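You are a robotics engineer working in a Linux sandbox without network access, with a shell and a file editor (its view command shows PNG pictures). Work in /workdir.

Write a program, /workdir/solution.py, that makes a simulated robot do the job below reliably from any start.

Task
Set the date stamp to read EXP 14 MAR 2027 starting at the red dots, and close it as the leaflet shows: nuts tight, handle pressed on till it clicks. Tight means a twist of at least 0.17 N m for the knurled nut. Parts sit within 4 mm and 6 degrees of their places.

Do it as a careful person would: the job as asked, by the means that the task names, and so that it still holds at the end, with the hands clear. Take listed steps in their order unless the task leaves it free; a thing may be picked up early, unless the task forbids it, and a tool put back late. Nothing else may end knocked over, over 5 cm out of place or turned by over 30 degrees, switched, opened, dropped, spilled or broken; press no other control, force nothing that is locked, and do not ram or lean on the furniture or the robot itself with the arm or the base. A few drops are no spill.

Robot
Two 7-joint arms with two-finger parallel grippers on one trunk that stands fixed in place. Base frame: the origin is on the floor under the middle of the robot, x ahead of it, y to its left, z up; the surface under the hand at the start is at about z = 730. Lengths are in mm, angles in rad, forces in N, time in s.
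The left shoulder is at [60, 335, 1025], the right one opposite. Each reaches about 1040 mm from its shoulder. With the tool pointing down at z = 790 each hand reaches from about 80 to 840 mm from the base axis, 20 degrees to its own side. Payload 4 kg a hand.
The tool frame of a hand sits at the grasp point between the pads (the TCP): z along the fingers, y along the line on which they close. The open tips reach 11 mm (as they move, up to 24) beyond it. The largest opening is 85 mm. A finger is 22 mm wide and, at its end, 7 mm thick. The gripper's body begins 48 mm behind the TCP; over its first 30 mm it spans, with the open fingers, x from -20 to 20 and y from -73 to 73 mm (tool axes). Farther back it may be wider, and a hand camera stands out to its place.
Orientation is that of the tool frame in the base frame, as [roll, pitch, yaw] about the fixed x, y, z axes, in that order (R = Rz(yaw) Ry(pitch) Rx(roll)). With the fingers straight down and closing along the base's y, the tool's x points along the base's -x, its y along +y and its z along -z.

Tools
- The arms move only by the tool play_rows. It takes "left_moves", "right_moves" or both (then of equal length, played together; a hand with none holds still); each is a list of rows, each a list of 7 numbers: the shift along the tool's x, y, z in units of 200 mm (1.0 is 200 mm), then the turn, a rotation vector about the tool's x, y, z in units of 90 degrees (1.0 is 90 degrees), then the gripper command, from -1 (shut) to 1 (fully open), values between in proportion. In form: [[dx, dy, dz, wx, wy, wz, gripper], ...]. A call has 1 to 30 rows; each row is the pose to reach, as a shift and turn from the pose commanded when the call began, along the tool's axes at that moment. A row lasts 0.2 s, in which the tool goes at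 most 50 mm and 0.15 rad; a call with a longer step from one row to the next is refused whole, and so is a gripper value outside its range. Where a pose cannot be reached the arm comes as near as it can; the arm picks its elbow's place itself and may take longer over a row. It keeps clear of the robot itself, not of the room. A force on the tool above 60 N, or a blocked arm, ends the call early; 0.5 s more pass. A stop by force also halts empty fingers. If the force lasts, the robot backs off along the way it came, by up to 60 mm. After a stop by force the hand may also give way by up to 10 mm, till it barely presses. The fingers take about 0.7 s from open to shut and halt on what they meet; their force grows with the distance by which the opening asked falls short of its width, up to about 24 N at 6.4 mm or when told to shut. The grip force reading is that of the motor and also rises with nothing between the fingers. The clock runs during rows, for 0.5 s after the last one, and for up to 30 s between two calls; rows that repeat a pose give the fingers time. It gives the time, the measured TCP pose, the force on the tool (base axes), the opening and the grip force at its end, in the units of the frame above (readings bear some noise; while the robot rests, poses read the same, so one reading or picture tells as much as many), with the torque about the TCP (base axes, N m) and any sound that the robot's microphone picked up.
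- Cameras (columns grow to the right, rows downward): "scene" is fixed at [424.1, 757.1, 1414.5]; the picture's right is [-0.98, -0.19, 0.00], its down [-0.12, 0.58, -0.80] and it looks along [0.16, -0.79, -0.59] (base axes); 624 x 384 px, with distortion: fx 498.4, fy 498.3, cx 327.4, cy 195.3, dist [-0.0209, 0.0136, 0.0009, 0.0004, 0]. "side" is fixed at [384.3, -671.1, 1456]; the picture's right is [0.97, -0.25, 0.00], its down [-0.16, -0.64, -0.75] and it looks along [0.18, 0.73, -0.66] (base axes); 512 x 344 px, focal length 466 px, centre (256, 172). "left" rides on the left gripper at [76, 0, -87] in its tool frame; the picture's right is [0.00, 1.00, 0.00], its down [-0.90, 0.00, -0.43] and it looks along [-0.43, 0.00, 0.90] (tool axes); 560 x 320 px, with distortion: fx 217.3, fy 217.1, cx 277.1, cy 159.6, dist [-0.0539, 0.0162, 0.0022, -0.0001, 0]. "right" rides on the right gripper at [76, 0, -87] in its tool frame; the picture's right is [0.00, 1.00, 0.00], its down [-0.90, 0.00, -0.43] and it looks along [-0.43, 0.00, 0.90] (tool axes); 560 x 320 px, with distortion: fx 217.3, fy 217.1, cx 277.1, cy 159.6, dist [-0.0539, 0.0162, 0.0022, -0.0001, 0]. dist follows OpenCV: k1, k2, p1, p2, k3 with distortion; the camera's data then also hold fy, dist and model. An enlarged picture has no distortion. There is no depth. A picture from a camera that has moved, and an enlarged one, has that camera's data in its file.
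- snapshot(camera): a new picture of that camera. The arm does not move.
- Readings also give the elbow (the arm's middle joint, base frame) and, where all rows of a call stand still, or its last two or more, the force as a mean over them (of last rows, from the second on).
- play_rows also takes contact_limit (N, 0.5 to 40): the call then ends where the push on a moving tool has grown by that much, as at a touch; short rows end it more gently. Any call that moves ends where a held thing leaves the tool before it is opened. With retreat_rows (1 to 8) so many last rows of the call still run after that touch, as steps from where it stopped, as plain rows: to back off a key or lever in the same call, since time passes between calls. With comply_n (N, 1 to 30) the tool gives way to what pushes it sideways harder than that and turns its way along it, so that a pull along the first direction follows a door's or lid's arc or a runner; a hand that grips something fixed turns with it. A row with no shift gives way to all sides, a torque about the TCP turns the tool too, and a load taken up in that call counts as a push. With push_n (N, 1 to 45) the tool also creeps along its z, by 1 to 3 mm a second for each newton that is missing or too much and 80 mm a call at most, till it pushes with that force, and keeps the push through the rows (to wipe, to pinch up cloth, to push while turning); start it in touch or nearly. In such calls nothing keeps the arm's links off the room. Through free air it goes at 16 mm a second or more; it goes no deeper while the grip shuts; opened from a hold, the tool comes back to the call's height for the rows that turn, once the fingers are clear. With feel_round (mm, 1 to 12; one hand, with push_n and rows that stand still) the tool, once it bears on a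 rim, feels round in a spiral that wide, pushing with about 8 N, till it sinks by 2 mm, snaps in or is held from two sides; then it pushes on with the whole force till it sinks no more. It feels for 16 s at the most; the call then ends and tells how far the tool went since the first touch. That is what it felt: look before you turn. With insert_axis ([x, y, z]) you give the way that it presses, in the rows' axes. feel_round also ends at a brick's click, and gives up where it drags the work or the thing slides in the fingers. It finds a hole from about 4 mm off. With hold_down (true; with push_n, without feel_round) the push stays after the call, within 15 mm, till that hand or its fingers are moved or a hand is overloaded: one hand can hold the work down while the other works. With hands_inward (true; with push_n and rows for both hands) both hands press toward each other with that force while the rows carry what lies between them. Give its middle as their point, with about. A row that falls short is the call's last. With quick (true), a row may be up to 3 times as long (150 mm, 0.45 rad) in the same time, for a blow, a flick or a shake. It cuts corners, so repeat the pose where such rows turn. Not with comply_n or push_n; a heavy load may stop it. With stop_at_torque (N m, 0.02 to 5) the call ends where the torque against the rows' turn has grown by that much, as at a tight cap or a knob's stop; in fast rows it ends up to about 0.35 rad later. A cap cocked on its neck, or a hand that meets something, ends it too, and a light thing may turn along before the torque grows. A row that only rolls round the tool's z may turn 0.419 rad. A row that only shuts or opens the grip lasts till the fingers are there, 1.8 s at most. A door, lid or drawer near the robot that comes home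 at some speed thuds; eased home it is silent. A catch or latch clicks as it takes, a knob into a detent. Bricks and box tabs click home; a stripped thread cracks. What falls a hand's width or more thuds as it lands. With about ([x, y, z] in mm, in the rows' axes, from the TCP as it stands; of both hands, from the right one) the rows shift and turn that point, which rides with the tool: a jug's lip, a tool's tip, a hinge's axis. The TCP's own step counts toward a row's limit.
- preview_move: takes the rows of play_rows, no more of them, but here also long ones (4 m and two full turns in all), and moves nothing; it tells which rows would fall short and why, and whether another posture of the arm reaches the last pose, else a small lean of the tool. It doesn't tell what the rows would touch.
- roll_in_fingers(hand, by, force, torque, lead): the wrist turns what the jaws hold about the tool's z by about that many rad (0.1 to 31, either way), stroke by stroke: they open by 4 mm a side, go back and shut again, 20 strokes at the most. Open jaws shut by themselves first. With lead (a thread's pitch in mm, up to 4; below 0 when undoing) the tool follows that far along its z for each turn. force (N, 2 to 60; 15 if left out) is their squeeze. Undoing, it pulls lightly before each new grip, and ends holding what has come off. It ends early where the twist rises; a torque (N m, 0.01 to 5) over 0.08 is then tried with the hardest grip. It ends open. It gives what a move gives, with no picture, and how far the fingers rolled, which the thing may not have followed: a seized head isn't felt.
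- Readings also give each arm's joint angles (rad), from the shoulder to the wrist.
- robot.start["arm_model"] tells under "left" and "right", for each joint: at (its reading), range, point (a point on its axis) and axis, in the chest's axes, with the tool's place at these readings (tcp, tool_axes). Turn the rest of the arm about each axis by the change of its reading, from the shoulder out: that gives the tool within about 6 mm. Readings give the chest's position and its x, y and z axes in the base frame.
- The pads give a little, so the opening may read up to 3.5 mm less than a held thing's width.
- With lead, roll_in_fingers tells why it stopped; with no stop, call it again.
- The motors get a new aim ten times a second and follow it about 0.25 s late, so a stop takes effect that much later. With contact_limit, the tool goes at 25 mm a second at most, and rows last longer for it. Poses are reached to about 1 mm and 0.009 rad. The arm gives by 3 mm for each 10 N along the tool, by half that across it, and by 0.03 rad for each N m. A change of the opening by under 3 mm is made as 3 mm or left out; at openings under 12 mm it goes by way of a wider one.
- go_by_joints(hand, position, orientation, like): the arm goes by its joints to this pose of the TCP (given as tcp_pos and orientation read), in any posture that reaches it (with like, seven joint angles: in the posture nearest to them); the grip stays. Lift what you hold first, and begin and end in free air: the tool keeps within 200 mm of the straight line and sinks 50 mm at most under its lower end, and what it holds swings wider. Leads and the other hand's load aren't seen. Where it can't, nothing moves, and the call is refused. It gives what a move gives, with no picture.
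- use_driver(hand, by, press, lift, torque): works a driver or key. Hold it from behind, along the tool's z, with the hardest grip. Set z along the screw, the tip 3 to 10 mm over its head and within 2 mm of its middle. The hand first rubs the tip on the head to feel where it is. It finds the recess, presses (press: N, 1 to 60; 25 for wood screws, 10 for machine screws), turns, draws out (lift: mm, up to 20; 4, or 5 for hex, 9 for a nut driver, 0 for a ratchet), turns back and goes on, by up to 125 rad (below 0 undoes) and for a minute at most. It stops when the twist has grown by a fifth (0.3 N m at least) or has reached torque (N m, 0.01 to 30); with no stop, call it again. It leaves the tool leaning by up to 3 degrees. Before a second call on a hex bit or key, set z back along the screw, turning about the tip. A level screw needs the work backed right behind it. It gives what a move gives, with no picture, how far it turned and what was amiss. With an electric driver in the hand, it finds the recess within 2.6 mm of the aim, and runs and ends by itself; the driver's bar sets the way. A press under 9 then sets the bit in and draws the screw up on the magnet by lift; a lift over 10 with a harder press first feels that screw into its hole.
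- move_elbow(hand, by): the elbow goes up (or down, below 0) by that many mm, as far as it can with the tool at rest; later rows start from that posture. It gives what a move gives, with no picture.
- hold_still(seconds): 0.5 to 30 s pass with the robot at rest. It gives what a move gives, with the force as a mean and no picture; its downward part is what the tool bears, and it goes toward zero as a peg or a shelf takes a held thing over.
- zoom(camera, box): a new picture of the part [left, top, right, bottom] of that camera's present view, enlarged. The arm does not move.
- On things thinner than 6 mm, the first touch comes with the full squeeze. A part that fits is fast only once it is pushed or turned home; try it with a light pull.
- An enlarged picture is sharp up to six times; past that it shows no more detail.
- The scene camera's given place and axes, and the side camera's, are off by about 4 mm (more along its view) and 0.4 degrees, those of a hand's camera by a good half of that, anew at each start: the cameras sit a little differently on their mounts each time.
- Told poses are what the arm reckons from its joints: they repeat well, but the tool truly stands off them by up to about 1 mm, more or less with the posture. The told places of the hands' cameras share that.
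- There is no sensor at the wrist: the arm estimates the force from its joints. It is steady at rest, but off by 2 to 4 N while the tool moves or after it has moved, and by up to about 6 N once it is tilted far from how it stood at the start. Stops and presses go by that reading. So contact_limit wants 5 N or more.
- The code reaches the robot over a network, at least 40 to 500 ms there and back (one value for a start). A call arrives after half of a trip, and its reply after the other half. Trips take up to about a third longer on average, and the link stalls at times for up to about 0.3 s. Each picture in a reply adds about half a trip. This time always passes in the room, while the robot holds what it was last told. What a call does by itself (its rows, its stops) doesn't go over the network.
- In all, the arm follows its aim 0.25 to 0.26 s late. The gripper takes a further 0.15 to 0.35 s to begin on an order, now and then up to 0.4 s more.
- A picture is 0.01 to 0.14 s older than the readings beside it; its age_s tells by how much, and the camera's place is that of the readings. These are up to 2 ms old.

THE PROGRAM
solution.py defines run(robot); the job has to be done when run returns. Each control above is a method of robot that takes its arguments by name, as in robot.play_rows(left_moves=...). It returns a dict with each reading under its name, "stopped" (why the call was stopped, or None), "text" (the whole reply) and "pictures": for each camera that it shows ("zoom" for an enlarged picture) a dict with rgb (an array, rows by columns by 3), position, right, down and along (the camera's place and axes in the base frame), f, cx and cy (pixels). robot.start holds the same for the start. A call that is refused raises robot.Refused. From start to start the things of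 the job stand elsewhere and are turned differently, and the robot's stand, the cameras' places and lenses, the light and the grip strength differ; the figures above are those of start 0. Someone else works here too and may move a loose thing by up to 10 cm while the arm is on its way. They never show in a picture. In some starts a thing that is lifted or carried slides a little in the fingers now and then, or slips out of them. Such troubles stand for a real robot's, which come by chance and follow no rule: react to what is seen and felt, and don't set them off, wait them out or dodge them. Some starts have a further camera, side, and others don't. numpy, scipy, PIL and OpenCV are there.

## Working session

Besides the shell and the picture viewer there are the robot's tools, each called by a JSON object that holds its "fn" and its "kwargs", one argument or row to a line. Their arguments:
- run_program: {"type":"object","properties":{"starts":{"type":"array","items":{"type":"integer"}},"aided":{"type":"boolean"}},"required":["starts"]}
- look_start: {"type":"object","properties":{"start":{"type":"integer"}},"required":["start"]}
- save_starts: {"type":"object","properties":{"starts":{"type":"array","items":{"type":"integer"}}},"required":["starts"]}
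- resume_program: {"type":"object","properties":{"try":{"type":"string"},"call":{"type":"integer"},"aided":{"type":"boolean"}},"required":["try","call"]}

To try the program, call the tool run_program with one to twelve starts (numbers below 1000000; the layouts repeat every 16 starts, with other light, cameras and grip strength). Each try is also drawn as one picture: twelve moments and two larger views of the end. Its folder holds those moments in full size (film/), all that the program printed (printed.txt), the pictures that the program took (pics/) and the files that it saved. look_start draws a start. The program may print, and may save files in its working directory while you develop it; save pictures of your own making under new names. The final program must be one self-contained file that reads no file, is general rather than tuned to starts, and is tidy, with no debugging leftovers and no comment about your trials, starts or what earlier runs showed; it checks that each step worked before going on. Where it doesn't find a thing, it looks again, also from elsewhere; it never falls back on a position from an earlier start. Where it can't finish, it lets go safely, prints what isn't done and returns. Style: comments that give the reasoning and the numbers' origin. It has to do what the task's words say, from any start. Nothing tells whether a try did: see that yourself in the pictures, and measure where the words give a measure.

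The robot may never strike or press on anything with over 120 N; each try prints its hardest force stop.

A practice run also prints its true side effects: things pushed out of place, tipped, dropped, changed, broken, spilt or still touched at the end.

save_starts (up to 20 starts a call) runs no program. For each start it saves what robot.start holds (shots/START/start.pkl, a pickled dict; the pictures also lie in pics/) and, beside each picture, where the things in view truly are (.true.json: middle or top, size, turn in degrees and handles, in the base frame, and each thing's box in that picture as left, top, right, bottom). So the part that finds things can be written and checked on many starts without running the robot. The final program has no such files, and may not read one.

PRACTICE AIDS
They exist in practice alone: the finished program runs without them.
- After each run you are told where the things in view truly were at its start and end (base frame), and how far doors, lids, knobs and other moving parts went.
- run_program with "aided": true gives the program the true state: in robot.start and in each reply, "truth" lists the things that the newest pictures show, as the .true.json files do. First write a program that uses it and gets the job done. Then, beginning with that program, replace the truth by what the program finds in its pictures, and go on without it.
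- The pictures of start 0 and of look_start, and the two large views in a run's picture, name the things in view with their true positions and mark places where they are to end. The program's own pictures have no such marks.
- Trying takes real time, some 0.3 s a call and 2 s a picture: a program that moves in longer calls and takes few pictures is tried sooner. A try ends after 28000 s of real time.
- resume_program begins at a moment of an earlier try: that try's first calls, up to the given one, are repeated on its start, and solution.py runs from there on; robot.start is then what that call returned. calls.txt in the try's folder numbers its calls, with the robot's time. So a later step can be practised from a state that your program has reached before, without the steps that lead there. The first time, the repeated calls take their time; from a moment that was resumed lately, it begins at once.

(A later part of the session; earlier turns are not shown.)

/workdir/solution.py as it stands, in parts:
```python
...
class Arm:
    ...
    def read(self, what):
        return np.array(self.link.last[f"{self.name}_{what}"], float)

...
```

View /workdir/v/a.png

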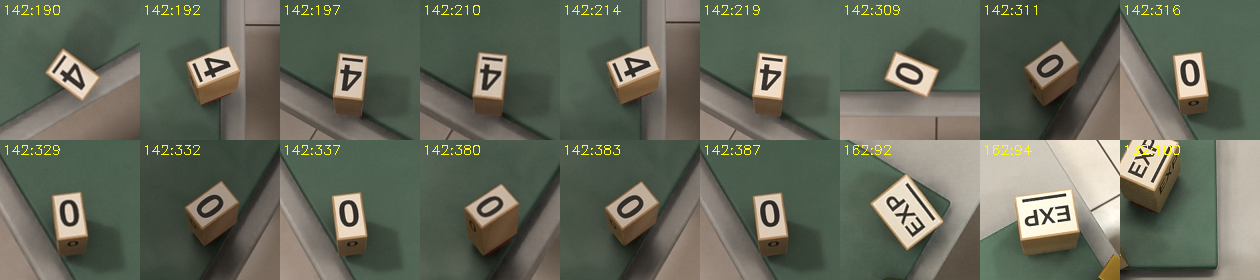

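View /workdir/v/b.png

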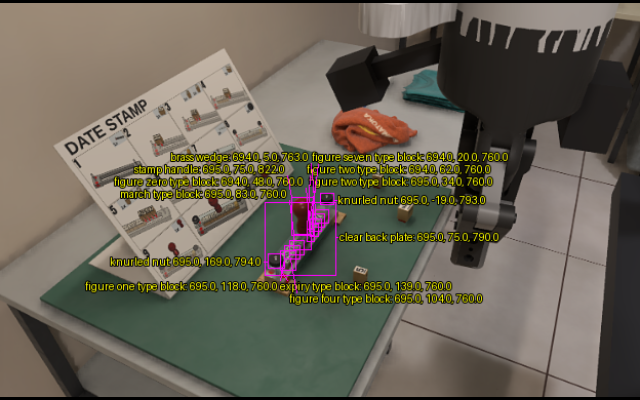

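```bash
cd /workdir && cmp solution.py solution_052.py && echo same && wc solution.py && python3 -c "import ast;ast.parse(open('solution.py').read());print('ok')" && grep -n "open(\|imwrite\|truth\|np.save\|pickle\|DBG" solution.py | head; grep -n -i "start [0-9]\|trial\|earlier run\|run 0" solution.py | head; sed -n 1,60p solution.py
```

```text
same
  2064  14509 112377 solution.py
ok
"""Sets the date stamp to EXP 14 MAR 2027 and closes it as its leaflet shows."""
import re
from contextlib import suppress
from functools import cached_property, lru_cache, partial
from itertools import chain, combinations, islice, product

import cv2
import numpy as np
from scipy.optimize import least_squares
from scipy.spatial.transform import Rotation

X, Y, Z = np.eye(3)
rad = np.radians


class Trouble(Exception):
    """A step did not work; the message says which."""


class Missed(Trouble):
    """A part is not where it should be, on the board, in the fingers or in the stamp. The step can be tried again."""


class Blocked(Missed):
    """There is no clear way to where the hand should go."""


# ---------------------------------------------------------------- poses (4 x 4 matrices, mm)

def turn(axis, angle):
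    """The pose turned by angle about a unit axis through the origin."""
    x, y, z = axis
    k = np.array([[0, -z, y], [z, 0, -x], [-y, x, 0]])
    return pose(np.eye(3) + np.sin(angle) * k + (1 - np.cos(angle)) * k @ k)


def pose(axes=None, origin=(0, 0, 0)):
    t = np.eye(4)
    if axes is not None:
        t[:3, :3] = axes
    t[:3, 3] = origin
    return t


def shift(x=0, y=0, z=0):
    return pose(None, (x, y, z))


def nudge(six):
    """The pose of a shift and a rotation vector."""
    return pose(cv2.Rodrigues(np.array(six[3:], float))[0], six[:3])


def six(t):
    return np.r_[t[:3, 3], Rotation.from_matrix(t[:3, :3]).as_rotvec()]


def inv(t):
    return pose(t[:3, :3].T, -t[:3, :3].T @ t[:3, 3])
```

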